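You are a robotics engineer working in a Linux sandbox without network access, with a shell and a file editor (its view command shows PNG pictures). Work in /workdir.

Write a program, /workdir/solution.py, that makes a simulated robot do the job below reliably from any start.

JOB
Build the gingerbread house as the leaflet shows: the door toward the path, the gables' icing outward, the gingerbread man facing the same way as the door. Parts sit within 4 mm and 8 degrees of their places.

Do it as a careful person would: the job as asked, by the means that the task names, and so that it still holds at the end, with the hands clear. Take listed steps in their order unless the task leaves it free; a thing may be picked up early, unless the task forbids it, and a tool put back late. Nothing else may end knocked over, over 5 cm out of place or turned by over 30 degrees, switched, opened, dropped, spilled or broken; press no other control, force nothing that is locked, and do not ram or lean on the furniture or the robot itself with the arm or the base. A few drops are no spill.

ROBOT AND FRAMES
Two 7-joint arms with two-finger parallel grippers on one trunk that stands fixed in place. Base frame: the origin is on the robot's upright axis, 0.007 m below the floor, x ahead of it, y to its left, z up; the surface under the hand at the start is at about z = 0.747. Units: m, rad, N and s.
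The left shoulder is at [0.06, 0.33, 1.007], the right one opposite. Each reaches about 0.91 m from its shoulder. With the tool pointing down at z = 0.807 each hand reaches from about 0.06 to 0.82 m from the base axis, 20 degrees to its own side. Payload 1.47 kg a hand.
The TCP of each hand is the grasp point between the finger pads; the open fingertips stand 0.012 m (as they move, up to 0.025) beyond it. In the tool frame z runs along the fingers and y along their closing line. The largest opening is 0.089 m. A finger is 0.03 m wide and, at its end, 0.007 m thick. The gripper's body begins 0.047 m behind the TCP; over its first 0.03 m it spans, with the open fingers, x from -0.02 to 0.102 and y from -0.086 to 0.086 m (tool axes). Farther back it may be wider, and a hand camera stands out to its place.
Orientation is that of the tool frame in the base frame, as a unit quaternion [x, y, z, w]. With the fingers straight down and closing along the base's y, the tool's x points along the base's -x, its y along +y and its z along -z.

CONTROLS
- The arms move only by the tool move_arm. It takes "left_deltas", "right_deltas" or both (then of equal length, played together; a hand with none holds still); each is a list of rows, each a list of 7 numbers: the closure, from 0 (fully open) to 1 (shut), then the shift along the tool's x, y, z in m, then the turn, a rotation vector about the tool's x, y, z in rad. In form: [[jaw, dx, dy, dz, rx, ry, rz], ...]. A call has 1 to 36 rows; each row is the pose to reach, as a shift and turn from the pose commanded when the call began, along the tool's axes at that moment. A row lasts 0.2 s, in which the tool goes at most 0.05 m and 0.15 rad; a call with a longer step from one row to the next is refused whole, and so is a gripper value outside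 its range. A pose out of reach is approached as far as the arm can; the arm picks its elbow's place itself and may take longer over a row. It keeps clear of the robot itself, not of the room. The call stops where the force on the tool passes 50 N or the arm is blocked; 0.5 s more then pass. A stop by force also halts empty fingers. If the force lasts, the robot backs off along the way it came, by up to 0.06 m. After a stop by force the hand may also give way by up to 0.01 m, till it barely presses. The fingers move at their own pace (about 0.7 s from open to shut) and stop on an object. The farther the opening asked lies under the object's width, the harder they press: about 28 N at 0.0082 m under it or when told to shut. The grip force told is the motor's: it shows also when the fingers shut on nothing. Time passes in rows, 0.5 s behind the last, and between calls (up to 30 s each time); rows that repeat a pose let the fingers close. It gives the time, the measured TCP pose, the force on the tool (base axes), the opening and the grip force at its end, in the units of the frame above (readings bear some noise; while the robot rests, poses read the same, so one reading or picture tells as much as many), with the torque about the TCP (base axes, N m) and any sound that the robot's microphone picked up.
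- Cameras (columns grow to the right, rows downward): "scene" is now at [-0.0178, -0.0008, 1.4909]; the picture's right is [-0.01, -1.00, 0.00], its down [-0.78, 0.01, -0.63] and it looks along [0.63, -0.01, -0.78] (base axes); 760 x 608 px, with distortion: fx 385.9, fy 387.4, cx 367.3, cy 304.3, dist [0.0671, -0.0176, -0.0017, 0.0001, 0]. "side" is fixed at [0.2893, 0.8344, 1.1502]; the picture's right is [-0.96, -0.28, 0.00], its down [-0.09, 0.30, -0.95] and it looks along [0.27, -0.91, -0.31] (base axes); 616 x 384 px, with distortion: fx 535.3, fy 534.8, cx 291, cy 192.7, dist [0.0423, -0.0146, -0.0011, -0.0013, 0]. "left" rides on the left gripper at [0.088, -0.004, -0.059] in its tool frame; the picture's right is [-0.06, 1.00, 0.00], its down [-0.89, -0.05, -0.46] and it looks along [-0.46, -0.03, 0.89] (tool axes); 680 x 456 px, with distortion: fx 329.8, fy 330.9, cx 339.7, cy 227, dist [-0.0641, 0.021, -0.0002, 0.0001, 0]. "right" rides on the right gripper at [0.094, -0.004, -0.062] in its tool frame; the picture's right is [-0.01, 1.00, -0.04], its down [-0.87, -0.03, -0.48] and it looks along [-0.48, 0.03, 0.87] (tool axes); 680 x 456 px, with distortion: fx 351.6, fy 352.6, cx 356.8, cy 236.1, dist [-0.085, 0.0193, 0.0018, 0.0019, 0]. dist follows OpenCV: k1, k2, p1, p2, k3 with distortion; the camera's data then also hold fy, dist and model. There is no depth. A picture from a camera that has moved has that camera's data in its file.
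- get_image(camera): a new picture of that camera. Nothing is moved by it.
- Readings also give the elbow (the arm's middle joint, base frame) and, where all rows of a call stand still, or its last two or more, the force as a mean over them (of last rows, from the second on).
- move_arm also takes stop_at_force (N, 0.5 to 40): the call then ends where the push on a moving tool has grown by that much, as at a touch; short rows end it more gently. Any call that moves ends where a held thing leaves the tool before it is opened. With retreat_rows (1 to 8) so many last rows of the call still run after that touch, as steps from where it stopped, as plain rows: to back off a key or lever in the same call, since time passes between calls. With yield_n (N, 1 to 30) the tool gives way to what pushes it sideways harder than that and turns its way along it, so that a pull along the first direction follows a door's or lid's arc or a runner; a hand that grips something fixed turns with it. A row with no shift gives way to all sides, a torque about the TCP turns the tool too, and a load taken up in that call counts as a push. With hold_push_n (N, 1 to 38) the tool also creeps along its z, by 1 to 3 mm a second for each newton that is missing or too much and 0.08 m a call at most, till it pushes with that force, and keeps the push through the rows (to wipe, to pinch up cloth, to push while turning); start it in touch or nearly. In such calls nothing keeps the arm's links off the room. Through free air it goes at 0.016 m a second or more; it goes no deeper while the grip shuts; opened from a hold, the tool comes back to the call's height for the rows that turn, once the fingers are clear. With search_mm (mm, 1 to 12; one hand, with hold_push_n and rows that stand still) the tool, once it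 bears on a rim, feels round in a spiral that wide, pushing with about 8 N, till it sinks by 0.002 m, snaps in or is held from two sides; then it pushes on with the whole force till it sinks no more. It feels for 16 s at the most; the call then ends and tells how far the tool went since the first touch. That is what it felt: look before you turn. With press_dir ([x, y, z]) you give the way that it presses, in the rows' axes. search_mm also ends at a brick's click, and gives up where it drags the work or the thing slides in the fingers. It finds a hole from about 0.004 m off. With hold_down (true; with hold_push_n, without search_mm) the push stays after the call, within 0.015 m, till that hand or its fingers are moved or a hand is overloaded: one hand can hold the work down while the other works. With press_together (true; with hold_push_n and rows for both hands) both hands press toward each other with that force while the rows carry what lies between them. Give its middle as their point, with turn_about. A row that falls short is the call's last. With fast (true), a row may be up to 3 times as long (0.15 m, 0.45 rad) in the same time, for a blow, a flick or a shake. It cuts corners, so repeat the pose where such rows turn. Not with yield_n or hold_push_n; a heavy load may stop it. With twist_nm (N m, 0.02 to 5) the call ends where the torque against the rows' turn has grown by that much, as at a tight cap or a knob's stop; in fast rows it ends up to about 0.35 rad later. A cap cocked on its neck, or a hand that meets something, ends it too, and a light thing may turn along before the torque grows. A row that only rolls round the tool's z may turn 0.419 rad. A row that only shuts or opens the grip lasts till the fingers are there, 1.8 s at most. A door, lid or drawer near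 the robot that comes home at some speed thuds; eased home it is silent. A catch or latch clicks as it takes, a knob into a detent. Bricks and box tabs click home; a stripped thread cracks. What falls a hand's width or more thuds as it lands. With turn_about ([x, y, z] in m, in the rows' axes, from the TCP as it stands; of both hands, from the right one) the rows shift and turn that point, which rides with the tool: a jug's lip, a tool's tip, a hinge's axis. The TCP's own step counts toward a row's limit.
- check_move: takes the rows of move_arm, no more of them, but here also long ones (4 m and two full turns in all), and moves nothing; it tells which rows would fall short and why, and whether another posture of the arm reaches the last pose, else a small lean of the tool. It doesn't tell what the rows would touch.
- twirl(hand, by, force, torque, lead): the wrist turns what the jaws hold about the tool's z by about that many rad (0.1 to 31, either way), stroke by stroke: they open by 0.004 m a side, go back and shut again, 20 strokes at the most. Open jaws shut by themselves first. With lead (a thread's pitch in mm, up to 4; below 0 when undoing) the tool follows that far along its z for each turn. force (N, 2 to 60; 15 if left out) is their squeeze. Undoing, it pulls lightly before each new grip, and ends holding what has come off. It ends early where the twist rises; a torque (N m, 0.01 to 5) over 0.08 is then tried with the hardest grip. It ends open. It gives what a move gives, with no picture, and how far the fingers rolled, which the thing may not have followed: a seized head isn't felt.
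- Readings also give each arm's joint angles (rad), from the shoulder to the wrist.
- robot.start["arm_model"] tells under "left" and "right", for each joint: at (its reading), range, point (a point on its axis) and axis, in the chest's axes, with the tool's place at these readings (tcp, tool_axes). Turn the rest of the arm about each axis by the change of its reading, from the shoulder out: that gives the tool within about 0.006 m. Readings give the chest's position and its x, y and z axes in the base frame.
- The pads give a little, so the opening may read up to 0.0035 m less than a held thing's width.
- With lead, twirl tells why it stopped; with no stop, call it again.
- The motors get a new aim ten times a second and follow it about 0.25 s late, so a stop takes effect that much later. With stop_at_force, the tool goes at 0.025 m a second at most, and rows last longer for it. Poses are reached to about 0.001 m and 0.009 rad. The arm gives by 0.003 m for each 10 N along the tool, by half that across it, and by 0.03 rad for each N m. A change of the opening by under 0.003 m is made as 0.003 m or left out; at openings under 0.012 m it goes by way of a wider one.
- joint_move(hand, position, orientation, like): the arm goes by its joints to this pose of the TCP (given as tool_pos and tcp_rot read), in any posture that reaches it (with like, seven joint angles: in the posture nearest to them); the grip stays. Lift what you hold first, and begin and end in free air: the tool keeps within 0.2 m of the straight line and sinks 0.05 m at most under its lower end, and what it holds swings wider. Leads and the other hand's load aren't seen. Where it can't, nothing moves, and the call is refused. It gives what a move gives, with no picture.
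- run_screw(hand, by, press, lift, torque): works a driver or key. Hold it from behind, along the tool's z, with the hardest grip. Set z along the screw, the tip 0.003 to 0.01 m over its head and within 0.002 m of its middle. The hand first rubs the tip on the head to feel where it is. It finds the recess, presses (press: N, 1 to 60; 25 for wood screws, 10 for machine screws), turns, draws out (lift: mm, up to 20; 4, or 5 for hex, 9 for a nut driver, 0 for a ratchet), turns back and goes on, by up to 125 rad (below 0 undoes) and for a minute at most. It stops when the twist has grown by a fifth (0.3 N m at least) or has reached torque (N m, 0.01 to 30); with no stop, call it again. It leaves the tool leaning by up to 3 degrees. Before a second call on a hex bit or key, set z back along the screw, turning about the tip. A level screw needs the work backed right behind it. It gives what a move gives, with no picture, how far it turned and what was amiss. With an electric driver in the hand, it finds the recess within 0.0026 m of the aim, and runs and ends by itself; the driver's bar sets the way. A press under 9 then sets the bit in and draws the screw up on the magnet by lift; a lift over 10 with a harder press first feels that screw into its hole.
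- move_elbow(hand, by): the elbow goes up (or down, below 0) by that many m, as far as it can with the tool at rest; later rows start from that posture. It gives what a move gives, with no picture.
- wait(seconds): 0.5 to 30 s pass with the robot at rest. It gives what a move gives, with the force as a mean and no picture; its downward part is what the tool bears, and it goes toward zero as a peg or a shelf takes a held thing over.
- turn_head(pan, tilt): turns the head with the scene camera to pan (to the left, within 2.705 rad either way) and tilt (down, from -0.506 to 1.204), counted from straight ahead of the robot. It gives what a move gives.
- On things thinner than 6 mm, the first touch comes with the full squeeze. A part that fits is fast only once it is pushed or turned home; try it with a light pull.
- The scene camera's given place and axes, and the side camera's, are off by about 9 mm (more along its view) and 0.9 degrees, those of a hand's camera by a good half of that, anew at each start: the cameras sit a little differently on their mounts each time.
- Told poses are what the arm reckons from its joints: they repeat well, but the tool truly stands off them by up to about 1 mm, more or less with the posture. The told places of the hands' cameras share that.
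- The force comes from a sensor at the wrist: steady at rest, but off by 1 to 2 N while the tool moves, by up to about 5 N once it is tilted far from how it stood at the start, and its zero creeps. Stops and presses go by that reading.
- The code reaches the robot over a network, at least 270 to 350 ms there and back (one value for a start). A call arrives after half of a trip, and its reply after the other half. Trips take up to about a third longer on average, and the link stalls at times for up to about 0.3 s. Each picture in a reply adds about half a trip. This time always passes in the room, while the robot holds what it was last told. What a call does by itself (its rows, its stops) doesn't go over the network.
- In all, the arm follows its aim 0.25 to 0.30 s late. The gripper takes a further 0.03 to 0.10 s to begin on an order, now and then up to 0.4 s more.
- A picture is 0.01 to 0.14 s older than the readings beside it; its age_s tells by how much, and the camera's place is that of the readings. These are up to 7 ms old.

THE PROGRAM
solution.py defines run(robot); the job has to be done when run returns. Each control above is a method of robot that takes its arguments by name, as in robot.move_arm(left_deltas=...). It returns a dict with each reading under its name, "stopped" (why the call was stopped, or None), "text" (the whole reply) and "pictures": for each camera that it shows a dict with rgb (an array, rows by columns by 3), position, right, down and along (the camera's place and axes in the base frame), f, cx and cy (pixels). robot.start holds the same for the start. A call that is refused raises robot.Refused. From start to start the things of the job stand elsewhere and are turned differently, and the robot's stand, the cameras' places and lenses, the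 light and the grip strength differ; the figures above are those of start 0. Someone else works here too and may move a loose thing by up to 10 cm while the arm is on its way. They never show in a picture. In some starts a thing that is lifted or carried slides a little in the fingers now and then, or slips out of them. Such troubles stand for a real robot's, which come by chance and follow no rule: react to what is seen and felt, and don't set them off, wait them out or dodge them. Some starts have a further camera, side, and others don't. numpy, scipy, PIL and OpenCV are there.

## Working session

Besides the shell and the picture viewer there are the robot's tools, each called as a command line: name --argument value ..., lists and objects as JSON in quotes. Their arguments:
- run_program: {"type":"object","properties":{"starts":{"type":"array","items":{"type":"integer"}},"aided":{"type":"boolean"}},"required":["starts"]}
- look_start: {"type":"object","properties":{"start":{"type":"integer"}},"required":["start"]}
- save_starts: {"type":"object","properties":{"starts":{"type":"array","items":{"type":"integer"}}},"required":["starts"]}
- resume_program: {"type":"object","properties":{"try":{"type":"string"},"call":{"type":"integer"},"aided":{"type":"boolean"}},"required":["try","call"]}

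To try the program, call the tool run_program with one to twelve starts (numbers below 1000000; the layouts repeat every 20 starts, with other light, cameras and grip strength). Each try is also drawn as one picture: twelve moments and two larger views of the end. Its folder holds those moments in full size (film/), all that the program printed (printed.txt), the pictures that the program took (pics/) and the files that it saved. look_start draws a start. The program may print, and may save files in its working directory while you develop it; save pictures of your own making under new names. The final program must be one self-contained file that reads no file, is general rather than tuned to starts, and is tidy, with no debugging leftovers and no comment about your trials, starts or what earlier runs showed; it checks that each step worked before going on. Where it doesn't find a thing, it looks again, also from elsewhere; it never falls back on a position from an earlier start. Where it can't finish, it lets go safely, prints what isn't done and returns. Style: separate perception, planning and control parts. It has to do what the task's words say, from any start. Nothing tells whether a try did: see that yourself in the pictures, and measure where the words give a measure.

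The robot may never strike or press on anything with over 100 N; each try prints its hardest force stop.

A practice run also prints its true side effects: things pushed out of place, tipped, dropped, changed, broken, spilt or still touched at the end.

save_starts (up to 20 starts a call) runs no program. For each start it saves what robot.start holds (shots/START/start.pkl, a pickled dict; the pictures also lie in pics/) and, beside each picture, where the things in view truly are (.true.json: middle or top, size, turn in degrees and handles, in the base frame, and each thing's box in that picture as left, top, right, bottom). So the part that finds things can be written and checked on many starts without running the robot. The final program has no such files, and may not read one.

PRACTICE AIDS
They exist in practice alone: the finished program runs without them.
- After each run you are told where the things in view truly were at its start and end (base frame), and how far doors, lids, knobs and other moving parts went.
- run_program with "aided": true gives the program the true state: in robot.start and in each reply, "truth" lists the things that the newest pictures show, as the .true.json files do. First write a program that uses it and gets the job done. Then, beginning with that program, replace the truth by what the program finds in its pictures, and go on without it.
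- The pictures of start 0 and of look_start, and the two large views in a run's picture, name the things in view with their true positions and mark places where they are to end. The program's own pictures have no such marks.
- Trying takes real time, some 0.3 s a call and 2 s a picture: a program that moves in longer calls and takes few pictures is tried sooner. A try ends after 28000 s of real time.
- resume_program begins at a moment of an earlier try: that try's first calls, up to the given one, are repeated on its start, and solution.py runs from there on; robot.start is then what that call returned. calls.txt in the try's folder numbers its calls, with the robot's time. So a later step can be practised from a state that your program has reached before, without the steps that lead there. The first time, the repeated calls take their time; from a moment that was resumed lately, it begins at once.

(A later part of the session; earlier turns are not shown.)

```bash
cd /workdir; wc runs/025_start3/log.txt; grep -v -e 'untwist' -e ' stage ' runs/025_start3/log.txt | cut -c1-150 | head -230
```

```text
  339  4781 23075 runs/025_start3/log.txt
66 119 fixture roof board 8 1.06 [ 0.3 -0.2 -0.6][-0. -0. 0.2]
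66 119 scan [ 475.5 -262.9 755.5] 8 lost []
93 162 fixture rack board 8 0.83 [-0.8 0.6 -0.4][ 0. 0. -0.]
93 162 scan [412.9 237.8 755.4] 8 lost []
93 162 found roof panel [ 533.9 -206.5 768.4] up [-0.0, 0.0, 1.0] 1.25 1.25
93 162 found roof panel [ 397.9 -253.4 768.2] up [-0.0, -0.0, 1.0] 1.21 1.21
93 162 found peppermint stick [ 561.8 -286.7 782.1] up [0.01, -0.01, 1.0] 1.13 1.13
93 162 found chimney [ 400.6 -367.3 775. ] up [-0.01, -0.0, 1.0] 1.06 1.05
93 162 found peppermint stick [ 462. -327.1 782.2] up [-0.0, -0.0, 1.0] 0.93 0.93
93 162 found window gable [463.4 243.4 807.5] up [0.0, 0.0, 1.0] 1.19 164.73
93 162 found door gable [507.2 231. 807.4] up [-0.0, 0.0, 1.0] 1.27 215.67
93 162 found tree [302.8 186.2 791.5] up [0.0, -0.01, 1.0] 1.13 1.13
93 162 found side wall [351.5 232.8 788.6] up [-0.0, 0.0, 1.0] 1.11 120.84
93 162 found side wall [383. 243.3 788.9] up [0.0, -0.0, 1.0] 1.11 133.27
93 162 found gingerbread man [313.1 256.4 788.6] up [0.02, 0.0, 1.0] 0.99 21.85
93 162 ===== 0 door gable
97 187 plan left door gable w8 pen0.0 cost 0.0 tilt 0>0 from [507.2 231. 807.4] 16s q[-0.6 -0.6 -0. 2.3 -0. 1.5 -1.8]
101 192 refit door gable 1 1.10 [-0. -0.2 0. ][-0.4 0.1 -0.1] T-me [0. 0.1 0.6] tilt 0/0.2
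103 195 refit door gable 1 1.18 [ 0.1 0. -0. ][ 0.1 0.1 -0. ] T-me [-0.1 0.1 0.6] tilt 0/0.3
105 200 close True 0.0082 15.4
108 215 carry ok [459.6 -10.1 877.6]
112 219 base True 1.12 [ 0.5 -0.1 -0. ][-0. 0. -0.1]
112 219 anchor [-0. 0.4 -0.4][-0. 0. -0.1] slant 46
112 219 hand 2 1.07 [-0. 0.3 -0.5][ 0.3 -0.9 -0.5] T-me [ 0.3 -0. 1.3] tilt 1/1.1
116 224 base True 1.09 [0.2 0.3 0. ][-0. 0. 0.]
116 224 anchor [ 0.1 0.5 -0.4][-0. 0. -0.1] slant 46
116 224 hand 2 1.18 [0.1 0.1 0. ][ 0.1 -0. -0. ] T-me [ 0.4 -0.1 0.7] tilt 0/0.2
118 231 lower -0.4 err [ 0.5 0.7 -0.4][ 0.1 -0.2 -0.1] q[ 0.1 0.4 0.6 1.9 -0.3 0.9 -0.5]
126 244 base True 1.16 [-0.5 -0.1 -0.3][-0. 0. 0.1]
126 244 refit door gable 2 1.37 [ 0.3 0.2 -0.4][0.2 0.1 0.2] T-me [-0.3 0. 0.8] tilt 0/0.2
126 244 icing False 65.5 [65.5, 0.0, 21.8, 0.0]
126 244 ===== 1 window gable
127 244 plan left window gable w8 pen0.0 cost 0.0 tilt 0>0 from [463.4 243.4 807.5] 3s q[ 0.1 -0.1 0.8 2.3 -0.2 0.7 -1.9]
131 256 refit window gable 1 1.07 [-0.1 -0.2 -0. ][-0.1 -0. 0.2] T-me [ 0.4 -0.3 0.5] tilt 0/0.1
133 259 refit window gable 1 1.17 [-0.3 -0.1 -0. ][-0.2 -0.1 -0. ] T-me [ 0.7 -0.2 0.5] tilt 0/0.2
135 264 close True 0.0082 13.5
139 280 carry ok [557.3 7.7 877.3]
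143 285 base True 1.11 [0.5 0.2 0.1][0. 0. 0.1]
143 285 anchor [ 0.2 0.2 -0.4][0. 0. 0.2] slant 60
143 285 hand 2 1.08 [ 0.3 0.1 -0.3][ 0. -0.1 -0.2] T-me [0.5 0.1 1.1] tilt 0/0.2
147 289 base True 1.10 [ 0.1 -0. 0.1][ 0. 0. -0.]
147 289 anchor [ 0.3 0.2 -0.3][0. 0. 0.1] slant 60
147 289 hand 2 1.10 [ 0. -0.2 0.3][-0.2 -0. -0.1] T-me [0.2 0.4 1. ] tilt 0/0.2
149 295 lower 9.1 err [-0.2 -0.1 9.1][-0.1 0.1 -0.2] q[-0.2 0.8 1.1 1.6 -0.8 1.2 -0.4]
152 296 base True 1.09 [0. 0.1 0.1][0. 0. 0.]
152 296 anchor [ 0.3 0.3 -0.2][0. 0. 0.1] slant 60
152 296 hand 2 1.15 [ 0.2 -0.1 -0.1][-0.1 0. -0.1] T-me [-0.2 0.6 0.7] tilt 0/0.3
154 304 lower -0.8 err [-0.7 -0.1 -0.8][-0.1 0.1 0.1] q[-0.2 0.8 1. 1.6 -0.8 1.2 -0.4]
162 316 base True 1.19 [-0.6 0. -0. ][-0. 0. -0.1]
162 316 refit door gable 2 1.28 [-0.2 -0.6 -0.1][-0.1 -0. 0.2] T-me [-0.1 0.3 0.6] tilt 0/0.1
162 316 refit window gable 2 1.25 [ 0.8 0.5 -0.4][ 0.1 -0. 0.4] T-me [-0.4 -0.1 0.4] tilt 0/0.1
162 316 icing False 55.1 [21.7, 0.0, 55.1, 0.0]
162 316 ===== 2 side wall
163 316 plan left side wall w8 pen0.0 cost 0.3 tilt 0>0 from [383. 243.3 788.9] 8s q[-0.5 0.8 1.1 1.5 -0.3 1.2 -0. ]
166 325 refit side wall 1 1.13 [ 0.7 0.9 -6.2][0.9 1.1 0.3] T-me [-1.1 -0.7 6.3] tilt 0/1.3
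168 328 refit side wall 1 0.97 [0.2 0.4 0. ][0. 0.1 0.1] T-me [-1.3 -1.1 6.3] tilt 0/1.4
170 333 close True 0.0082 12.9
174 356 carry TOUCHED [ 448.3 -119.6 847.5]
179 362 hand 2 0.92 [ 5.8 0.1 -12.5][ 0.1 0.9 -0.1] T-me [1.6 0.4 1. ] tilt 1/1.1
184 377 carry ok [531.3 -98.2 858.6]
188 381 base True 1.01 [ 0.1 -0.1 -0.1][0. 0. 0.4]
188 381 anchor [0. 0.5 0.6][-0. -0. 0.1] slant 64
188 381 hand 2 1.04 [1.1 0.1 2.1][ 0.4 -0.5 -0.2] T-me [ 0.5 0.3 -0.4] tilt 1/0.4
192 385 base True 1.00 [-0. -0. -0.][-0. 0. -0.]
192 385 anchor [0.1 0.4 0.6][-0. -0. 0.1] slant 64
192 385 hand 2 1.06 [ 0. -0.1 -0.1][ 0.2 0. -0.1] T-me [ 0.1 0.6 -0.3] tilt 1/0.2
195 391 base True 0.99 [-0.7 0.1 -0.1][ 0. 0. -0.2]
195 391 anchor [-0.7 0.5 0.3][-0. 0. -0.1] slant 64
195 391 hand 2 1.02 [-1.2 0.1 -1.1][0. 0.1 0.2] T-me [1.9 0.1 0.8] tilt 1/0.1
198 395 base True 1.01 [0.6 0.1 0. ][-0. -0. -0.1]
198 395 anchor [-0.2 0.5 0.5][-0. 0. -0.1] slant 64
198 395 hand 2 0.85 [ 0.1 -0. 0.1][-0.1 0.4 0.1] T-me [ 1.3 -0. 0.7] tilt 1/0.5
200 403 lower 0.7 err [-0.5 0. 0.7][-0.1 -0.1 -0. ] q[ 0.2 0.7 0.6 1.6 -0.4 1. 1.1]
208 415 base True 1.15 [ 0. -0.3 -0.1][-0. 0. 0.]
208 415 refit door gable 2 1.04 [0. 0.2 0.2][ 0. -0.1 -0.2] T-me [-0.1 0.3 0.7] tilt 0/0.1
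208 415 refit window gable 2 1.17 [-0.1 -0.4 -0.3][0.2 0.1 0. ] T-me [-0.5 0.1 1. ] tilt 0/0.3
208 415 refit side wall 2 1.11 [ 0.5 -0.5 -0.5][ 0.1 -0.1 -0.1] T-me [-0. 0.1 0.3] tilt 0/0.1
208 415 icing False 46.9 [46.9, -6.8]
208 415 ===== 3 side wall
209 415 plan left side wall w8 pen0.0 cost 0.3 tilt 0>0 from [351.5 232.8 788.6] 3s q[ 0.4 0.7 0.7 1.3 -0.7 1.5 0.1]
212 422 refit side wall 1 0.91 [-0.2 -0.1 0. ][-0.1 -0.2 0.1] T-me [ 0.3 -0.5 0.4] tilt 0/0.1
214 424 refit side wall 1 1.08 [0.1 0. 0. ][-0.1 -0.1 -0.1] T-me [ 0.2 -0.5 0.4] tilt 0/0.1
216 430 close True 0.0082 13.4
219 443 carry ok [490.5 99.7 846.8]
223 450 base True 0.77 [-1. -0.3 0.1][ 0. 0. -0.3]
223 450 anchor [-0.7 -0.2 0.1][-0. 0. -0.3] slant 64
223 450 hand 2 0.83 [-0.1 0. 1. ][-0.1 0.3 0.2] T-me [ 0.4 0.3 -0.4] tilt 0/0.6
227 454 base True 0.74 [-0.2 -0.1 0.1][ 0. 0. -0.]
227 454 anchor [-0.9 -0.3 0.2][-0. 0. -0.3] slant 64
227 454 hand 2 0.83 [-0. -0.1 0.1][-0.1 0. 0.1] T-me [-0.1 -0.1 -0.8] tilt 0/0.3
230 459 base True 1.02 [0.5 0.5 0. ][ 0. -0. 0.2]
230 459 anchor [-0.6 0.1 -0.1][-0. 0. -0.2] slant 64
230 459 hand 2 0.90 [ 0. -0. -0.][-0.2 0. 0. ] T-me [ 0.2 0.8 -0.1] tilt 0/0.3
233 463 base True 0.94 [ 0.7 -0.1 0. ][ 0. -0. -0.1]
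233 463 anchor [-0.2 0.1 -0.4][-0. 0. -0.3] slant 64
233 463 hand 2 0.82 [ 0.5 0.1 -0.5][-0. -0.4 0. ] T-me [-0.7 -0.3 -0.2] tilt 0/0.4
235 471 lower -0.2 err [-0.3 0.3 -0.2][-0.2 0. 0.2] q[-0. 0.5 0.6 2. -0.4 0.8 1. ]
243 485 base True 1.17 [-0.3 0. -0.1][-0. -0. 0.1]
243 485 refit door gable 2 1.17 [0.7 0.1 0. ][ 0. -0.1 0. ] T-me [-0.5 0.2 0.7] tilt 0/0.2
243 485 refit window gable 2 1.03 [-0.4 -0.2 -0.1][-0.1 -0.1 -0.2] T-me [-0.3 0.3 1.1] tilt 0/0.2
243 485 refit side wall 2 1.09 [0.1 0.4 0. ][-0.1 0.2 0.5] T-me [-0.1 -0.1 0.2] tilt 0/0.2
243 485 refit side wall 2 1.01 [-0.5 0.6 -0.3][-0.1 0. -0.2] T-me [-0.5 -0. 0.1] tilt 0/0.2
243 485 icing False 60.2 [60.2, -9.8]
243 485 ===== 4 roof panel
246 498 plan right roof panel w19 pen0.6 cost 0.9 tilt 30>5 from [ 533.9 -206.5 768.4] 15s q[-0.6 -0.6 -0. 2.3 -0. 1.5 -1.8]
250 504 refit roof panel 1 1.42 [ 0.4 0.2 -0. ][-0.1 0.1 -0.1] T-me [-0.9 -0.2 0.6] tilt 0/0.2
252 507 refit roof panel 1 1.34 [0.1 0.2 0. ][-0. -0. 0.] T-me [-1. -0.4 0.5] tilt 0/0.2
254 512 close True 0.0183 13.4
257 529 carry ok [500.6 43.2 899.3]
258 529 base True 1.26 [-0.5 0. -0.1][-0. -0. 0.3]
258 529 hand 1 1.04 [-0.2 -0.1 1.3][ 0.1 -0.3 0. ] T-me [ 1.2 0.9 -0.5] tilt 35/35.3
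261 532 base True 1.25 [-0.1 -0.2 -0. ][-0. -0. -0.]
261 532 hand 1 1.00 [0.1 0. 0. ][0. 0. 0.2] T-me [ 1. 1. -0.7] tilt 35/35.3
263 539 lower -0.0 err [-0.8 0.3 0.6][-0.1 -0.3 -0.1] q[ 0.5 0.5 0.2 1.6 -0.2 1.1 -0.9]
269 546 base True 1.22 [0.2 0. 0.1][-0. -0. -0.1]
269 546 refit door gable 2 0.80 [-0. -0.1 0. ][-0.1 -0.1 -0.1] T-me [-0.1 0.4 0.7] tilt 0/0.3
269 546 refit window gable 2 0.67 [-0.2 0.3 0. ][-0.1 -0. -0. ] T-me [-0.7 -0.1 1.1] tilt 0/0.2
269 546 refit side wall 2 1.06 [-0. -0.1 -0. ][ 0. 0. -0.1] T-me [-0.1 0.5 0.3] tilt 0/0.2
269 546 refit roof panel 2 1.07 [-2.7 0.3 -0.6][ 0.3 -0.2 0.4] T-me [ 0.7 0.2 -0.1] tilt 35/35.2
269 546 ===== 5 roof panel
270 546 plan right roof panel w19 pen0.0 cost 0.4 tilt 0>35 from [ 397.9 -253.4 768.2] 6s q[ 0.8 0.5 0.1 1.4 -0.4 1.5 -0.1]
273 557 refit roof panel 1 1.26 [-0.3 -0.3 0. ][ 0.1 -0. 0. ] T-me [-0.3 0.4 0.7] tilt 0/0.1
275 559 refit roof panel 1 1.20 [ 0. -0. -0.][ 0. 0.1 -0. ] T-me [-0.3 0.4 0.7] tilt 0/0.1
277 564 close True 0.0183 12.9
281 582 carry ok [516.7 -47. 892.7]
282 582 base True 1.36 [ 0.3 -0.1 0. ][ 0. -0. -0.1]
282 582 hand 1 1.12 [-0.2 -0.1 0.9][ 0.1 0.5 -0. ] T-me [ 0.8 0.6 -0.2] tilt 35/35.4
285 585 base True 1.38 [ 0.3 0. -0.1][ 0. -0. -0.]
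285 585 hand 1 1.15 [ 0. -0. -0.][ 0. -0. 0.] T-me [0.3 0.9 0.3] tilt 34/34.9
287 592 lower -1.0 err [ 1.5 0.5 -0.1][-0.2 0.1 0.2] q[ 0.5 0.3 -0.1 2. 0.9 0.9 -2. ]
293 603 base True 1.27 [-0. 0.1 -0.1][-0. 0. 0.]
293 603 refit door gable 2 0.57 [-1.1 0. -0.8][0.5 0.3 0.1] T-me [0.4 0.4 1.5] tilt 0/0.7
293 603 refit window gable 2 0.79 [ 0.8 -0.1 0. ][-0. 0.1 -0. ] T-me [ 0.1 -0.2 1.2] tilt 0/0.4
293 603 refit roof panel 2 1.06 [-2.1 -0.1 0.4][-0.1 -0.5 0.3] T-me [1.6 0.3 0.5] tilt 35/35.6
293 603 refit roof panel 2 1.04 [ 2.4 0.1 -1.4][-0.3 -0.5 0.3] T-me [ 0.1 -0.3 1.2] tilt 35/34.5
293 603 ===== 6 chimney
294 603 plan right chimney w26 pen0.0 cost 0.0 tilt 1>0 from [ 400.6 -367.3 775. ] 5s q[ 0.6 0. -0.2 2. 0.4 1. 1.2]
298 613 refit chimney 1 0.92 [-0.6 -0.4 -0. ][ 0.1 -0.2 0. ] T-me [1.1 0.2 1.1] tilt 0/0.4
300 615 refit chimney 1 0.95 [ 1.3 -0.1 -1. ][ 0.2 -1.4 -0. ] T-me [-0.1 0.3 2. ] tilt 0/1.0
302 620 close True 0.0265 13.2
306 643 carry ok [507.7 -0.6 933. ]
307 643 base True 1.33 [-0.1 0.3 -0.1][ 0. -0. 0.1]
307 643 hand 1 0.75 [-0.6 -0.1 -2.8][-0. -2.8 0. ] T-me [0.4 0.4 2.1] tilt 1/2.5
310 646 base True 1.33 [ 0.1 -0.4 -0. ][ 0. -0. -0.]
310 646 hand 1 0.68 [-0. -0. 0.][-0. 0. 0.] T-me [0.7 0.8 1.6] tilt 4/0.4
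312 653 lower 2.1 err [ 0.8 -0.1 2.1][-0.3 -0.1 0. ] q[ 0.9 0.3 -0.3 1.8 0.2 1. -1.2]
318 662 base True 1.25 [ 0.1 0. -0.1][-0. -0. 0.]
318 662 refit door gable 2 0.82 [-0.3 -0.7 -0.2][-0.7 0.5 -0.7] T-me [0.6 1.1 1.8] tilt 0/2.1
318 662 refit window gable 2 0.86 [-0.1 0. -0.1][-0. 0.1 -0.1] T-me [ 0.1 -0.4 1.5] tilt 0/2.0
318 662 refit roof panel 2 1.03 [ 0.8 -0. 0.1][-0.1 0. -0.4] T-me [0.8 0.5 0.6] tilt 35/35.7
318 662 refit roof panel 2 0.97 [ 0.1 -0.3 0.3][ 0. 0.2 -0.2] T-me [-0.2 0. 1.1] tilt 35/34.7
318 662 refit chimney 2 0.92 [ 0.9 -0.7 0.3][ 0.2 0.1 -0.1] T-me [0.1 0.3 2.8] tilt 2/2.1
318 662 ===== 7 gingerbread man
319 662 plan right gingerbread man w8 pen0.0 cost 0.8 tilt 1>2 from [313.1 256.4 788.6] 3s q[ 0.9 0.4 -0.5 1.4 0.4 1.5 0. ]
323 672 refit gingerbread man 1 0.94 [ 0.2 0.3 -0. ][-0. 0. 0.1] T-me [-0.6 -0.2 0.4] tilt 0/1.1
325 674 refit gingerbread man 1 1.18 [-2. 0.2 -5.2][-0.3 -1.2 -0. ] T-me [ 1.5 -0.4 5.6] tilt 0/2.3
327 680 close True 0.007 21.8
331 708 carry ok [ 447.6 -119.6 835.7]
335 713 base True 0.78 [ 1.7 -0.2 0. ][-0. -0. 0.1]
335 713 anchor [ 1.9 0.1 -0.1][-0. -0. 0.2] slant 47
335 713 hand 2 0.73 [0.2 0.2 4.4][-0. 4. -0.1] T-me [ 0.8 -0.2 1.8] tilt 3/4.2
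339 718 base True 0.33 [-0.2 0.1 0. ][-0. -0. -0.1]
339 718 anchor [1.5 0. 1.2][-0. -0. 0.2] slant 47
339 718 hand 2 0.52 [-0. -0. 0.][-0. 0. 0.] T-me [ 0.7 -0.7 2.1] tilt 1/0.4
342 722 base True 0.28 [-1. -0.2 0. ][ 0. 0. -0.2]
342 722 anchor [0.9 0.8 0.5][-0. 0. -0.2] slant 48
342 722 hand 2 0.52 [-0. 0. -0.][ 0. 0. -0.] T-me [ 1.4 -0.9 1.9] tilt 1/0.4
344 728 lower 11.6 err [-0.2 0.3 10.5][-0.1 0. 0.1] q[ 1.4 0.3 -0.9 2.2 0.3 0.7 1.7]
347 729 base False 0.27 [-0. 0. -0.][-0. -0. 0.]
347 729 fixture house base 2 0.94 [-0.5 0.5 -0.3][-0. 0. 0.1]
347 729 TROUBLE the base is not where it was
354 752 carry ok [ 459. -226.7 830. ]
355 752 hand 1 0.90 [ 0. 0. -0.][-0. 0. 0.] T-me [ 0.7 -0.4 1.6] tilt 2/0.1
358 755 hand 1 0.90 [-0. 0. -0.][-0. -0. -0.] T-me [ 1.4 -0.7 1.6] tilt 2/0.1
360 762 lower 2.6 err [ 0.3 0.3 -0.7][-0. 0.1 0.1] q[ 1. 0.1 -0.8 2.5 0.2 0.5 -0.7]
388 804 fixture roof board 8 1.17 [ 0.1 -0.2 -0. ][-0. -0. -0.]
388 804 refit peppermint stick 8 1.07 [-0. -0.2 -0. ][ 0.1 0.1 -0. ] T-me [ 0.3 -0.1 1. ] tilt 0/0.4
388 804 refit peppermint stick 8 1.11 [ 0.3 -0.4 -0.2][0.1 0.1 0. ] T-me [-0.3 0.5 1. ] tilt 0/0.2
388 804 refit gingerbread man 8 0.74 [ 2.2 0.4 -1.9][ 0.1 -0.5 -8.3] T-me [-0.2 -0.3 0.3] tilt 0/20.6
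388 804 scan [ 461.4 -255.1 746.4] 8 lost []
388 804 ===== 0 door gable
392 816 plan left chimney w26 pen0.0 cost 0.6 tilt 6>0 from [507.6 -3.4 879.6] REGRIP [625. 60. 746.4] 10s q[-0.6 -0.6 -0. 2.3 -0. 1.5 -1.8]
396 822 refit chimney 1 0.97 [-1.5 0.6 1.8][-0.8 4.2 0.2] T-me [ 0.1 -0. 1.3] tilt 2/7.4
398 825 refit chimney 1 0.81 [ 0.2 0.1 -0.4][-0. 0. 0.1] T-me [ 0. -0.1 1.5] tilt 2/7.4
400 830 close True 0.0265 12.3
404 850 carry ok [624.2 60.5 821. ]
405 850 hand 1 0.74 [-0.1 0.2 0.7][0.1 1.5 0.4] T-me [0.2 0.4 1.1] tilt 2/1.4
408 854 hand 1 0.73 [-0. 0. 0.][-0. 0. 0.] T-me [-0.5 -0.2 1.4] tilt 4/0.3
410 860 lower 2.2 err [-0.3 -0.2 -0.9][-0.1 0.2 -0. ] q[ 0.3 0.7 0.2 1.6 -0.2 0.9 1.6]
416 868 base False 0.23 [-0. 0. -0.1][-0. -0. 0.]
416 868 refit window gable 2 0.92 [ 0.3 0.2 -1.1][-0.1 -0.1 0.2] T-me [ 1.1 -1.4 2.2] tilt 0/6.0
416 868 refit chimney 2 0.83 [-1.4 -3.7 -3.4][-3.1 -2.7 6.3] T-me [2.3 2.7 2.1] tilt 0/20.8
416 868 ===== 0 door gable
419 882 plan right roof panel w19 pen0.0 cost 1.2 tilt 35>0 from [514.6 -39.3 849.6] REGRIP [ 385. -285. 754.8] 15s q[-0.6 -0.6 -0. 2.3 -0. 1.5 -1.8]
423 890 refit roof panel 1 0.98 [-1.2 0.8 1.2][ 0.3 -0.4 -0.3] T-me [-0.4 -0.3 -0.7] tilt 35/34.7
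425 893 refit roof panel 1 0.95 [ 0. 0.1 -0.3][ 0.1 0. -0.1] T-me [-0.3 -0.4 -0.5] tilt 35/34.7
427 898 close True 0.0187 12.0
430 915 carry ok [ 387.7 -291.6 813.7]
431 915 hand 1 0.99 [-0.8 0. -0.3][-0.1 0.4 0. ] T-me [-0.3 -0.5 -0.3] tilt 1/0.5
434 919 hand 1 1.00 [0. 0. 0.][-0. -0. 0.] T-me [-0.4 -0.3 -0.2] tilt 0/0.0
436 926 lower 3.2 err [ 0.7 -1.1 0.9][ 0.1 0. -0.1] q[-0.7 -0.1 0.7 2.7 0.1 0.5 -0.1]
442 935 base True 0.38 [ 3.4 0.2 -0.3][-0. 0. 0.3]
442 935 refit peppermint stick 2 1.16 [ 0.4 0.6 -0.2][0.1 0.1 0. ] T-me [-0.7 -0.1 1.2] tilt 0/0.3
442 935 refit gingerbread man 2 0.75 [ 1.2 1.8 -4.2][-1.1 -0.1 6. ] T-me [-1.6 -2. 0.8] tilt 0/20.6
442 935 refit roof panel 2 0.41 [ 0.1 0.6 -2.5][-5.6 0. -0.2] T-me [ 0.3 -2.6 2.2] tilt 0/21.6
466 970 fixture roof board 8 1.15 [-0.2 0. -0.1][-0. 0. -0.]
466 970 refit peppermint stick 8 1.13 [-0.3 0.2 0.3][ 0.3 0.1 -0. ] T-me [ 0.6 -0.3 0.7] tilt 0/0.3
466 970 refit peppermint stick 8 1.09 [-0.4 -0.1 0.1][ 0.1 -0.2 0. ] T-me [-0.3 0. 1.1] tilt 0/0.1
466 970 refit gingerbread man 8 0.70 [-0.5 -1.3 -3.4][ 0.9 0. -5.5] T-me [-1.1 -0.8 0.6] tilt 0/20.6
466 970 refit roof panel 8 0.57 [-3.9 8.1 -0.7][ 0.2 -0.3 0.2] T-me [ 4.3 -9.5 0.6] tilt 0/20.6
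466 970 scan [ 396.5 -323.8 746.4] 8 lost []
466 970 ===== 0 door gable
469 982 plan left roof panel w19 pen0.8 cost 7.5 tilt 49>41 from [501.4 36.2 849.6] REGRIP [614.6 137.3 808.1] 10s q[-0.5 -0.6 -0.1 2.3 -0.1 1.5 -1.8]
473 989 refit roof panel 1 0.87 [-0.7 1.8 1. ][ 0. -0.4 -1.3] T-me [ 0.7 -1.1 0.5] tilt 35/36.5
475 992 refit roof panel 1 0.72 [-0.5 0.2 0.1][-0.1 0.3 -0.1] T-me [ 1.1 -1.2 0.3] tilt 35/36.1
477 997 close True 0.0183 11.9
480 1010 carry ok [603.9 180.4 844.2]
481 1010 hand 1 1.39 [ 1.6 -1.9 0.9][0. 0.6 0.3] T-me [-0.7 -0.3 -0.1] tilt 90/90.2
484 1017 hand 1 1.30 [ 0.6 -1.4 0.2][-16.3 -9.4 -0.2] T-me [-0.2 -0.3 0.5] tilt 106/106.1
486 1023 lower 17.0 err [ 10.8 -12.4 17.9][-1.2 -0.3 -0.8] q[-2.6 -0.8 2.4 1.5 0.8 1.6 -1.6]
495 1040 base False 0.10 [-0. 0. -0.2][0. 0. 0.]
495 1040 refit roof panel 2 0.03 [18.9 -0.2 42.6][-0. -0.3 -0.2] T-me [ -11.7 27.8 -116.9] tilt 4/89.9
519 1075 fixture rack board 8 1.36 [-0.3 0.1 0.1][-0. -0. -0.1]
519 1075 refit side wall 8 1.00 [-0.4 -4.2 0.4][-5.6 -0.1 -0.1] T-me [-0.5 3.1 0. ] tilt 0/8.4
519 1075 refit chimney 8 0.89 [ 0.9 -0.1 0.1][-0.6 0.3 1.5] T-me [ 2.1 2.8 -0.2] tilt 0/20.9
519 1075 refit roof panel 8 0.05 [18.3 -0.2 42.7][-0.2 0.7 -0.5] T-me [ -9.4 28. -116. ] tilt 4/90.0
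519 1075 scan [564.9 226.4 746.4] 8 lost ['roof panel']
519 1075 found roof panel [614.5 158.4 764.2] up [-0.06, 0.04, 1.0] 1.08 1.08
519 1075 ===== 0 door gable
520 1075 plan left side wall w8 pen0.0 cost 0.6 tilt 8>0 from [499.9 47.9 790.3] REGRIP [640. 15. 746.4] 7s q[-0.2 0.7 0.8 1.2 -0.5 1.7 0.9]
```

View /workdir/runs/025_start3/film.png

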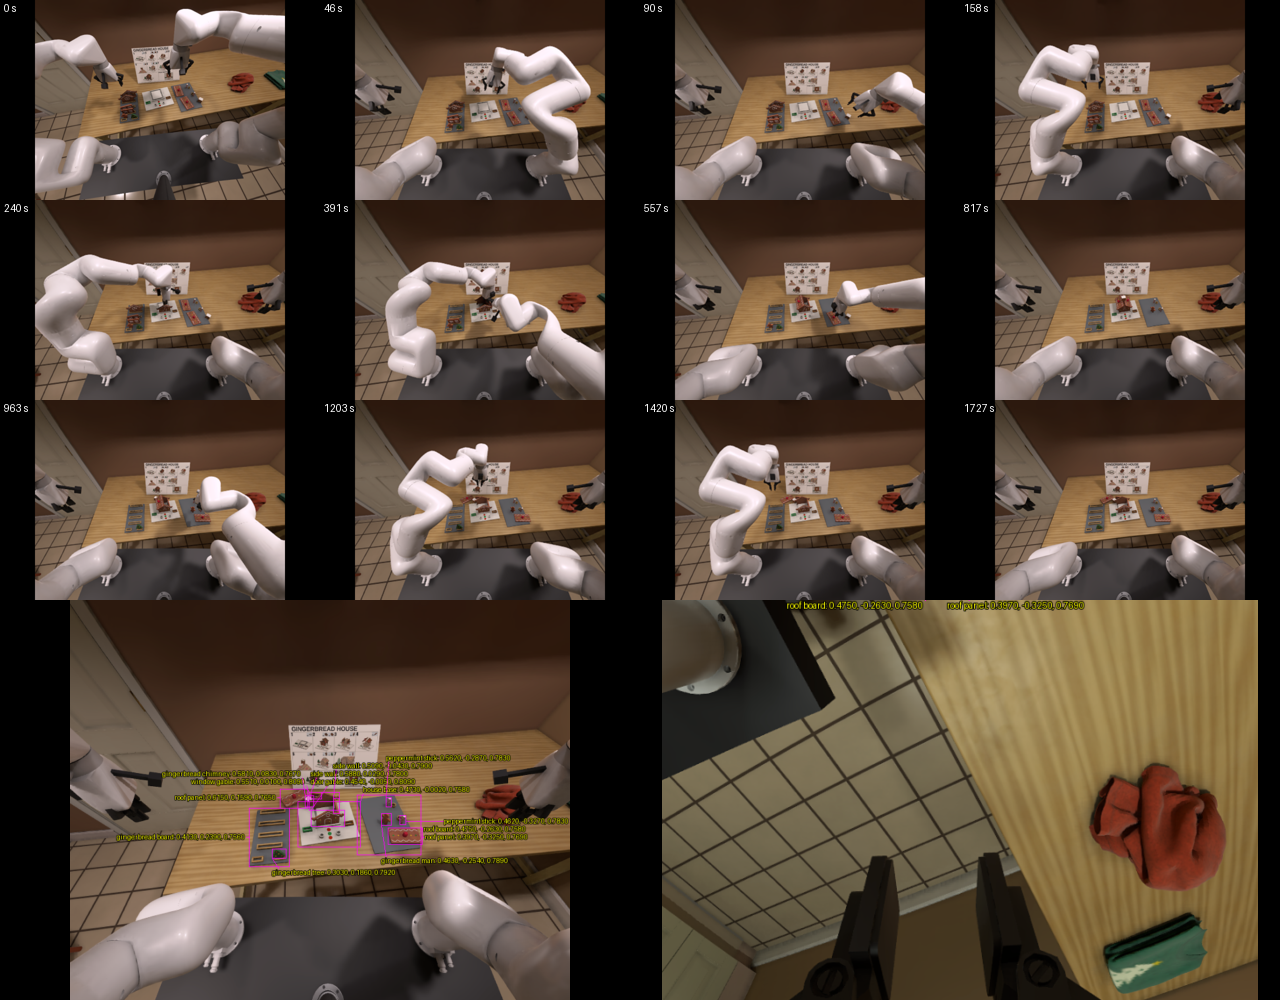

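```bash
cd /workdir; grep -v -e 'untwist' -e ' stage ' -e ' anchor ' runs/025_start9/log.txt | cut -c1-135 | head -175
```

```text
65 118 fixture roof board 8 1.03 [ 0.9 2.8 -0.4][ 0. -0. 0.4]
65 118 scan [ 488.6 -287.1 739.5] 8 lost []
93 168 fixture rack board 8 0.71 [ 0.4 -1.7 -0.4][-0. 0. 0.6]
93 168 scan [419.1 224.5 739.5] 8 lost []
93 168 found roof panel [ 417. -262.8 752.7] up [-0.0, -0.0, 1.0] 1.27 1.27
93 168 found roof panel [ 593. -268.1 752.9] up [0.0, -0.0, 1.0] 1.17 1.17
93 168 found chimney [ 384.2 -346.6 759.1] up [-0.0, -0.0, 1.0] 1.14 1.14
93 168 found peppermint stick [ 558.9 -353. 766.6] up [0.01, -0.0, 1.0] 1.09 1.09
93 168 found peppermint stick [ 479.5 -346.5 766.5] up [0.0, 0.0, 1.0] 0.94 0.94
93 168 found door gable [466.5 231.9 791.4] up [-0.0, -0.01, 1.0] 1.15 42.53
93 168 found window gable [507.2 230.9 791.5] up [-0.0, -0.01, 1.0] 1.16 61.74
93 168 found gingerbread man [296.8 247.9 772.5] up [-0.01, -0.0, 1.0] 1.08 5.55
93 168 found side wall [355.3 214.4 772.9] up [-0.0, 0.01, 1.0] 0.99 105.52
93 168 found side wall [392.2 211.4 772.9] up [-0.0, -0.01, 1.0] 1.00 97.91
93 168 found tree [310.2 164.9 775.8] up [0.0, -0.01, 1.0] 0.96 0.96
93 168 ===== 0 door gable
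94 168 plan left door gable w8 pen0.0 cost 0.0 tilt 0>0 from [466.5 231.9 791.4] 14s q[ 1.1 -0.5 -0.5 2.6 -0.7 1. 0.2]
98 195 refit door gable 1 1.00 [ 6.5 0.2 -2.1][0.1 3.4 0. ] T-me [-6.7 -0.8 3.3] tilt 0/3.5
100 198 refit door gable 1 1.06 [-0.2 0.3 -0. ][ 0.1 -0.2 -0. ] T-me [-6.5 -1.1 3.3] tilt 0/3.2
102 203 close True 0.0079 14.8
105 218 carry ok [496.8 -11.1 860.7]
109 222 base True 1.05 [-0.3 -0. -0.1][-0. 0. -0.1]
109 222 hand 2 1.13 [-6. 0.8 2. ][ 0.1 -3.2 -0.3] T-me [ 0.4 -1.2 0.4] tilt 4/3.2
113 228 base True 1.07 [-0. 0. -0.1][-0. 0. 0.]
113 228 hand 2 1.06 [0. 0. 0.1][-0.1 -0. 0. ] T-me [ 0.1 -0.2 0.5] tilt 0/0.2
115 236 lower -0.1 err [-0.4 0.3 -0. ][-0.1 0.2 -0. ] q[ 1.6 0.9 -1.2 1.7 0.9 1.2 1.6]
126 259 base True 0.91 [-0.1 -0. -0.1][ 0. 0. -0.1]
126 259 refit door gable 2 1.02 [-0.3 -0.1 -0.8][ 0.1 -0.3 -0.3] T-me [0.2 0. 2.1] tilt 0/0.4
126 259 icing False 65.7 [65.7, 0.0, 22.1, 0.0]
126 259 ===== 1 window gable
127 259 plan left window gable w8 pen0.0 cost 0.0 tilt 0>0 from [507.2 230.9 791.5] 3s q[ 0.2 -0. 0.5 2.3 0.1 0.6 -2.3]
130 266 refit window gable 1 1.25 [0.2 0.6 0. ][ 0. -0. -0.1] T-me [-0.1 -0.4 1.5] tilt 0/0.4
132 268 refit window gable 1 1.26 [ 0.1 -0. -0. ][ 0.1 -0.1 -0. ] T-me [-0.3 -0.4 1.5] tilt 0/0.2
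134 273 close True 0.0076 22.5
137 288 carry ok [595.5 -17.1 862. ]
141 292 base True 1.04 [ 0. -0.7 0.1][ 0. -0. -0.1]
141 292 hand 2 1.20 [0.6 0.2 0.3][-0.7 0.4 -0.7] T-me [-0.4 -0.7 0.6] tilt 1/1.0
145 297 base True 1.08 [-0.1 -0. 0.1][ 0. -0. 0.]
145 297 hand 2 1.22 [-0.2 0. 0.1][-0.1 -0. 0.1] T-me [-0.8 -0.3 1. ] tilt 1/0.4
147 305 lower -0.1 err [ 0.2 -0.7 -0.1][-0.1 0.1 -0.2] q[ 0.3 0.7 0.4 1.4 -0.3 1.1 -0.9]
156 319 base True 1.06 [ 0.5 0.3 -0.1][-0. 0. 0.1]
156 319 refit door gable 2 1.17 [ 0.1 -0.6 0.1][-0. -0. 0.7] T-me [-0.3 1.1 2.1] tilt 0/0.4
156 319 refit window gable 2 1.02 [-0.1 1.1 -0.8][0.3 0.2 0.3] T-me [ 0.5 -1.7 2.2] tilt 0/0.4
156 319 icing False 55.3 [18.8, 0.0, 55.3, 0.0]
156 319 ===== 2 side wall
157 319 plan left side wall w8 pen0.0 cost 0.3 tilt 0>0 from [392.2 211.4 772.9] 9s q[0.3 0.7 0.2 1.2 0.1 1.2 0.1]
160 328 refit side wall 1 0.87 [0.3 0.5 0. ][-0.1 -0.1 0. ] T-me [ 0.3 -0.4 1.1] tilt 0/0.5
162 331 refit side wall 1 0.87 [ 0.1 -0.2 -0. ][ 0.1 -0. -0.1] T-me [ 0.2 -0.3 1.1] tilt 0/0.4
164 336 close True 0.0079 15.3
167 343 carry TOUCHED [395.9 151.3 819.6]
172 351 hand 2 0.89 [ -1.6 0.3 -11.8][-0.3 0.3 -0.8] T-me [ 1.1 0.1 -0. ] tilt 0/0.8
178 379 carry ok [ 536.8 -115.9 843. ]
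182 385 base True 1.10 [ 0.6 -0.8 -0. ][0. 0. 0.4]
182 385 hand 2 0.89 [ 1.3 0.2 -0.6][-0.1 0.2 0.5] T-me [-0.3 -0.5 1.2] tilt 0/0.3
186 389 base True 1.10 [ 0. 0.4 -0. ][0. 0. 0.1]
186 389 hand 2 0.90 [-0.1 0. 0.1][-0.1 0. 0.1] T-me [-0.1 -0.8 1.5] tilt 1/0.3
189 395 base True 1.00 [-0.7 0.3 0. ][ 0. -0. -0.3]
189 395 hand 2 0.71 [-0.1 -0.1 0.1][-0.1 0. -0.1] T-me [ 0.2 -0.1 1.2] tilt 1/0.2
192 398 base True 0.86 [0.1 1. 0.1][-0. -0. -0.2]
192 398 hand 2 0.94 [-0.1 0. -0. ][-0.1 -0.2 0. ] T-me [-0.4 -0.8 0.9] tilt 1/0.2
194 406 lower 0.1 err [-0.1 -0.4 0.1][-0.1 0. -0.2] q[ 0.5 0.7 0.2 1.5 -0.1 0.9 0.7]
202 420 base True 1.00 [ 0. -0.7 -0. ][0. 0. 0.1]
202 420 refit door gable 2 1.03 [0.3 0.3 0.1][-0.1 0.2 0. ] T-me [-0.6 0.6 1.9] tilt 0/0.1
202 420 refit window gable 2 0.88 [-0.2 -0.4 0.2][-0.3 -0.1 -0.1] T-me [ 0.7 -1.1 1.9] tilt 0/0.1
202 420 refit side wall 2 1.03 [-0.1 -0.2 -0.3][ 0.1 -0. -0.1] T-me [-0.7 -0.6 1. ] tilt 0/0.1
202 420 icing False 60.5 [60.5, -6.6]
202 420 ===== 3 side wall
203 420 plan left side wall w8 pen0.0 cost 0.1 tilt 1>0 from [355.3 214.4 772.9] 3s q[ 0.7 0.7 0.3 1.3 -0.5 1.3 -0.1]
206 427 refit side wall 1 0.82 [ 1.1 3.9 -0.2][ 5.6 -0.4 -0.2] T-me [-0.6 -4.4 1.7] tilt 0/6.2
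208 430 refit side wall 1 0.93 [-0.1 0.2 -0. ][-0.1 0. 0.1] T-me [-0.5 -4.6 1.7] tilt 0/6.2
210 434 close True 0.0079 13.2
213 448 carry ok [553. 88.5 829.7]
218 456 base True 0.94 [-0.7 0.9 0.1][-0. 0. 0.1]
218 456 hand 2 0.87 [-1. 0.2 1.1][-0.3 0.6 -0.8] T-me [ 0.1 -0.4 0.7] tilt 0/1.0
222 460 base True 0.85 [0. 0.1 0.1][-0. 0. -0.]
222 460 hand 2 0.94 [ 0. 0.1 -0.1][-0. -0. 0.2] T-me [ 0.7 -0.9 0.4] tilt 0/0.2
225 466 base True 1.04 [ 0.5 -0.2 0.1][-0. 0. -0.]
225 466 hand 2 0.88 [ 0. 0.2 -0.1][-0. 0. 0.2] T-me [-0.1 -0.4 0.7] tilt 0/0.3
228 469 base True 0.86 [0.4 0.4 0. ][ 0. 0. -0.1]
228 469 hand 2 0.78 [-0.1 -0.1 0.2][-0.1 0. -0.1] T-me [0.8 0. 0.8] tilt 1/0.3
230 477 lower -0.2 err [-0.6 0.5 -0.2][0. 0.3 0.3] q[ 0.4 0.5 0.1 1.8 -0.1 0.8 0.5]
239 492 base True 1.04 [-0.5 -0.8 -0. ][-0. 0. 0.2]
239 492 refit door gable 2 1.11 [0.4 0. 0.1][-0. 0.1 -0.6] T-me [-0.8 0.1 1.6] tilt 0/0.0
239 492 refit window gable 2 0.84 [-0.6 0. -0. ][ 0.4 -0.2 -0.7] T-me [ 0.9 -0.7 1.7] tilt 0/0.4
239 492 refit side wall 2 0.98 [ 0.2 0.2 -0.2][0. 0.2 0.4] T-me [-0.4 -0.6 1. ] tilt 0/0.2
239 492 refit side wall 2 1.09 [-1.3 2. -0.7][ 0.2 -0.3 0.2] T-me [ 0.3 -0.8 1.2] tilt 0/0.4
239 492 icing False 58.3 [58.3, -10.1]
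239 492 ===== 4 roof panel
243 508 plan right roof panel w19 pen0.6 cost 0.8 tilt 30>5 from [ 417. -262.8 752.7] 15s q[-0.5 -0.6 -0. 2.3 -0. 1.5 -1.8]
247 513 refit roof panel 1 1.49 [ 0.4 0.3 -0.1][ 0.1 -0.1 0. ] T-me [ 0.4 -0.2 1.4] tilt 0/0.1
249 515 refit roof panel 1 1.40 [-0.2 -0.1 -0.1][ 0. -0. 0.] T-me [ 0.6 -0.1 1.5] tilt 0/0.1
251 520 close True 0.0187 14.0
255 541 carry ok [548.8 30.3 884.6]
256 541 base True 1.31 [ 0.3 0.5 -0.1][ 0. -0. -0.]
256 541 hand 1 1.11 [-0.2 -0.2 1.3][-0. 0. 0.4] T-me [ 0. -0.6 0.9] tilt 35/35.1
259 544 base True 1.29 [-0.2 -0.4 -0.1][ 0. -0. 0.]
259 544 hand 1 1.06 [-0.2 0. -0. ][-0. 0.2 -0.1] T-me [0.7 0.3 0.7] tilt 35/34.9
261 551 lower -0.6 err [-1. 0. -0.1][0.1 0.1 0.1] q[ 0.4 0.6 0.3 1.5 -0.3 1.1 -0.7]
267 558 base True 1.20 [ 0.1 0.2 -0. ][-0. -0. -0.]
267 558 refit door gable 2 0.88 [ 0.3 -0.2 0. ][0. 0.1 0.1] T-me [-0.3 -0.8 1.7] tilt 0/0.1
267 558 refit window gable 2 0.84 [ 0.1 -0.1 0. ][0. 0.1 0.4] T-me [ 1.1 -0.4 1.8] tilt 0/0.4
267 558 refit side wall 2 1.23 [-0.1 -0.1 -0.1][-0. 0. -0.2] T-me [-0. -0.8 1.2] tilt 0/0.2
267 558 refit roof panel 2 1.22 [-2.2 -3.7 -0.9][-0.1 -0.4 -0.1] T-me [-0.1 -0.7 1.4] tilt 35/35.4
267 558 ===== 4 roof panel
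271 569 plan left roof panel w19 pen0.6 cost 0.6 tilt 5>5 from [545.6 23.1 834.9] 10s q[-0.6 -0.6 -0. 2.3 -0. 1.5 -1.8]
275 577 refit roof panel 1 1.07 [-0.2 -0.2 0.2][-0.1 0.2 0. ] T-me [ 0.2 -0.5 1.2] tilt 35/35.2
277 580 refit roof panel 1 1.16 [0. 0.1 0. ][-0.1 0.2 0. ] T-me [ 0.1 -0.5 1.2] tilt 35/35.0
279 585 close True 0.0187 13.2
282 589 carry ok [549.6 30.9 884.3]
283 589 base True 1.23 [-0.4 -0.4 0.1][-0. -0. -0.1]
283 589 hand 1 1.05 [-0.5 0.8 1. ][-0. -0.3 -0. ] T-me [ 0.5 -1. -0.4] tilt 35/35.3
286 592 base True 1.17 [ 0.1 -0.3 0. ][-0. -0. -0.]
286 592 hand 1 1.06 [-0.2 0. 0. ][ 0. 0.1 -0. ] T-me [ 0. -0.6 0.2] tilt 34/34.6
288 599 lower -0.4 err [-0.6 0.1 0. ][ 0.2 -0.2 -0.2] q[-0.2 0.6 0.9 1.8 -0.5 0.9 2.3]
294 605 base True 1.02 [-0.2 0.1 0. ][-0. -0. 0.]
294 605 refit door gable 2 0.80 [ 0.1 0.4 -0. ][-0. 0. -0.3] T-me [0.2 0.5 1.5] tilt 0/0.0
294 605 refit window gable 2 0.62 [ 0.1 -0.2 0. ][ 0. -0. -0.1] T-me [ 0.6 -0.9 1.7] tilt 0/0.3
294 605 refit side wall 2 1.12 [-0.1 -0.2 -0.1][ 0. -0. 0.] T-me [-0.8 -0.1 1.1] tilt 0/0.0
294 605 refit roof panel 2 1.09 [-2.3 -1. -1. ][0.1 0.1 0. ] T-me [ 0.3 -0.8 1.2] tilt 35/34.9
294 605 ===== 5 roof panel
298 620 plan right roof panel w19 pen0.0 cost 0.4 tilt 0>35 from [ 593. -268.1 752.9] 13s q[-0.6 -0.6 -0. 2.3 -0. 1.5 -1.8]
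302 628 refit roof panel 1 1.15 [-0.3 -0.1 -0.1][-0.1 0.2 -0.1] T-me [1.3 0.4 1.2] tilt 0/0.2
304 631 refit roof panel 1 1.16 [ 0.3 0.1 -0.1][-0. 0. 0.] T-me [1. 0.3 1.3] tilt 0/0.3
306 636 close True 0.0187 13.3
310 651 carry ok [543.6 -61.8 878.2]
311 651 base True 1.31 [ 0.6 0.5 -0.1][ 0. -0. 0.1]
311 651 hand 1 1.04 [ 0.3 -0. 0.3][ 0.2 0.3 -0.2] T-me [-1.1 0.3 0.5] tilt 35/35.3
314 654 base True 1.38 [-0.3 -0.2 -0.1][ 0. -0. -0.]
314 654 hand 1 1.07 [-0. -0. 0.][0.1 0.1 0.1] T-me [-0.9 0.2 0.6] tilt 34/34.9
316 661 lower -0.4 err [ 0.6 0.1 -0.1][ 0.2 -0.1 -0.1] q[-0.9 1.2 1.4 2.1 -0.9 0.7 -0.6]
325 680 base True 1.28 [ 0.3 0.2 -0.1][ 0. -0. -0.1]
325 680 refit door gable 2 0.57 [-0.5 0. 0.1][-0. -0.1 0.3] T-me [-0.9 -0.1 1.7] tilt 0/0.0
325 680 refit window gable 2 0.77 [ 1.2 -0.4 0.1][-1.3 0.4 -0. ] T-me [-0.1 0.1 1.8] tilt 0/0.0
325 680 refit roof panel 2 1.12 [-1.5 -0.5 0.8][ 0.1 -0.8 -0.1] T-me [0.6 0.2 1.5] tilt 35/35.6
325 680 refit roof panel 2 1.30 [ 2.7 0.5 -0.6][0.1 0.2 0.1] T-me [-1.1 -0.7 0.7] tilt 35/35.1
325 680 ===== 6 chimney
328 689 plan right chimney w26 pen0.0 cost 0.0 tilt 0>0 from [ 384.2 -346.6 759.1] 7s q[-0.6 -0.6 -0. 2.3 -0. 1.5 -1.8]
332 697 refit chimney 1 0.01 [-0. -0. -0.][-0. -0. 0.] T-me [-16. -49.3 1.8] tilt 0/0.2
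332 697 TROUBLE it is not where it was
358 735 fixture roof board 8 1.16 [-0. -0. 0.1][ 0. -0. 0.]
358 735 refit chimney 8 0.01 [-0.1 0.1 0. ][-0. -0. 0.] T-me [-15.9 -49.5 1.7] tilt 0/0.2
358 735 refit peppermint stick 8 1.21 [-0.1 -0.1 0.3][ 0.1 -0.2 0. ] T-me [0.1 1.1 1.2] tilt 0/0.5
358 735 refit peppermint stick 8 1.10 [-0. -0.1 0.1][-0.1 -0. -0. ] T-me [0.5 0.6 1.3] tilt 0/0.2
358 735 scan [ 384.2 -346.6 730.5] 8 lost ['chimney']
358 735 found chimney [ 435.6 -344.6 759.5] up [-0.01, 0.0, 1.0] 1.21 1.21
358 735 ===== 6 chimney
359 735 plan right chimney w32 pen0.0 cost 0.0 tilt 1>0 from [ 435.6 -344.6 759.5] 5s q[-0.5 -0.1 0.2 2.2 0.2 1.3 -1. ]
363 746 refit chimney 1 0.75 [ 0.3 -1.3 1.5][2.2 0.1 0.7] T-me [0.1 0.7 0. ] tilt 0/2.4
365 748 refit chimney 1 0.74 [ 0. -0.5 -0. ][ 0.2 -0. 0. ] T-me [0.1 1.2 0. ] tilt 0/2.6
367 754 close True 0.0319 12.4
371 775 carry ok [546.3 -14.6 914.1]
372 775 base True 1.28 [ 0.3 0.6 -0. ][-0. -0. -0.]
372 775 hand 1 0.43 [ 0. 0.5 -0.8][1.5 0. 0.3] T-me [0.6 2.3 0.6] tilt 2/1.2
375 778 base True 1.25 [-0. 0.1 -0. ][-0. -0. 0.1]
375 778 hand 1 0.41 [0. 0. 0.][-0. -0. 0.1] T-me [0.4 1.8 0.5] tilt 3/0.3
377 784 lower 3.1 err [-0.2 -0.3 3.2][ 0.1 0.1 -0.1] q[ 0.1 0.5 0.6 1.7 -0.3 1. 0.9]
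383 791 base True 0.90 [-0.3 0. -0.1][ 0. -0. 0.]
383 791 refit door gable 2 0.87 [-0.4 -0.8 -0.9][ 0.6 -0. 0.1] T-me [-0.6 0.5 3.3] tilt 0/0.0
383 791 refit window gable 2 0.79 [-0.3 1.8 1.1][0.4 1.3 0.6] T-me [0.1 0.9 1.5] tilt 0/0.0
383 791 refit roof panel 2 0.92 [-0.6 -1.6 -1.6][ 0.6 0.6 -0.6] T-me [0.9 0.4 2.8] tilt 35/34.4
383 791 refit roof panel 2 0.92 [ 3.6 -4.4 -3.3][ 1. -1.3 1.1] T-me [-4.3 3.4 3.8] tilt 35/33.1
383 791 refit chimney 2 0.96 [ 0.3 -0. 0.8][ 2. -1.2 -0.7] T-me [-0.2 0.3 1.4] tilt 0/0.0
383 791 ===== 4 roof panel
386 803 plan left chimney w26 pen0.0 cost 0.7 tilt 0>0 from [548.2 -13.8 865.7] REGRIP [610. 165. 730.5] 10s q[-0.6 -0.6 -0. 2.3 -0. 1.
390 811 refit chimney 1 0.87 [-2.3 0.4 -1.9][-1.4 1.2 -0.1] T-me [ 2.2 -0.2 3.7] tilt 0/0.0
392 814 refit chimney 1 0.83 [-1.4 -0.1 0. ][-0.2 6.6 0. ] T-me [ 3.2 -0.1 4.5] tilt 0/0.0
394 819 close True 0.026 11.9
398 837 carry ok [610.3 164.6 802.3]
399 837 hand 1 1.24 [ 2.1 -0.6 2.5][ 0. -4.9 -0.9] T-me [0.7 1.2 1.3] tilt 6/5.1
402 840 hand 1 0.92 [-0. -0. 0.][0. 0. 0.1] T-me [0.9 0.6 1.3] tilt 1/0.1
404 847 lower -0.9 err [ 0.5 0.4 -0.1][0.3 0.2 0.1] q[-2.2 -0.8 2.3 1.6 0.7 1.1 -0.1]
413 865 base True 0.57 [-0.8 0.5 0.1][ 0. -0. 0.]
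413 865 refit chimney 2 0.72 [ 2.1 0.1 -0. ][ 0.7 2.8 -0.1] T-me [-0.1 1.2 1.7] tilt 0/0.0
413 865 ===== 4 roof panel
414 865 plan left roof panel w19 pen0.6 cost 0.5 tilt 0>0 from [547.6 24.2 833.2] 6s q[-0.4 0.3 0.5 2.1 0.3 0.6 0.5]
```

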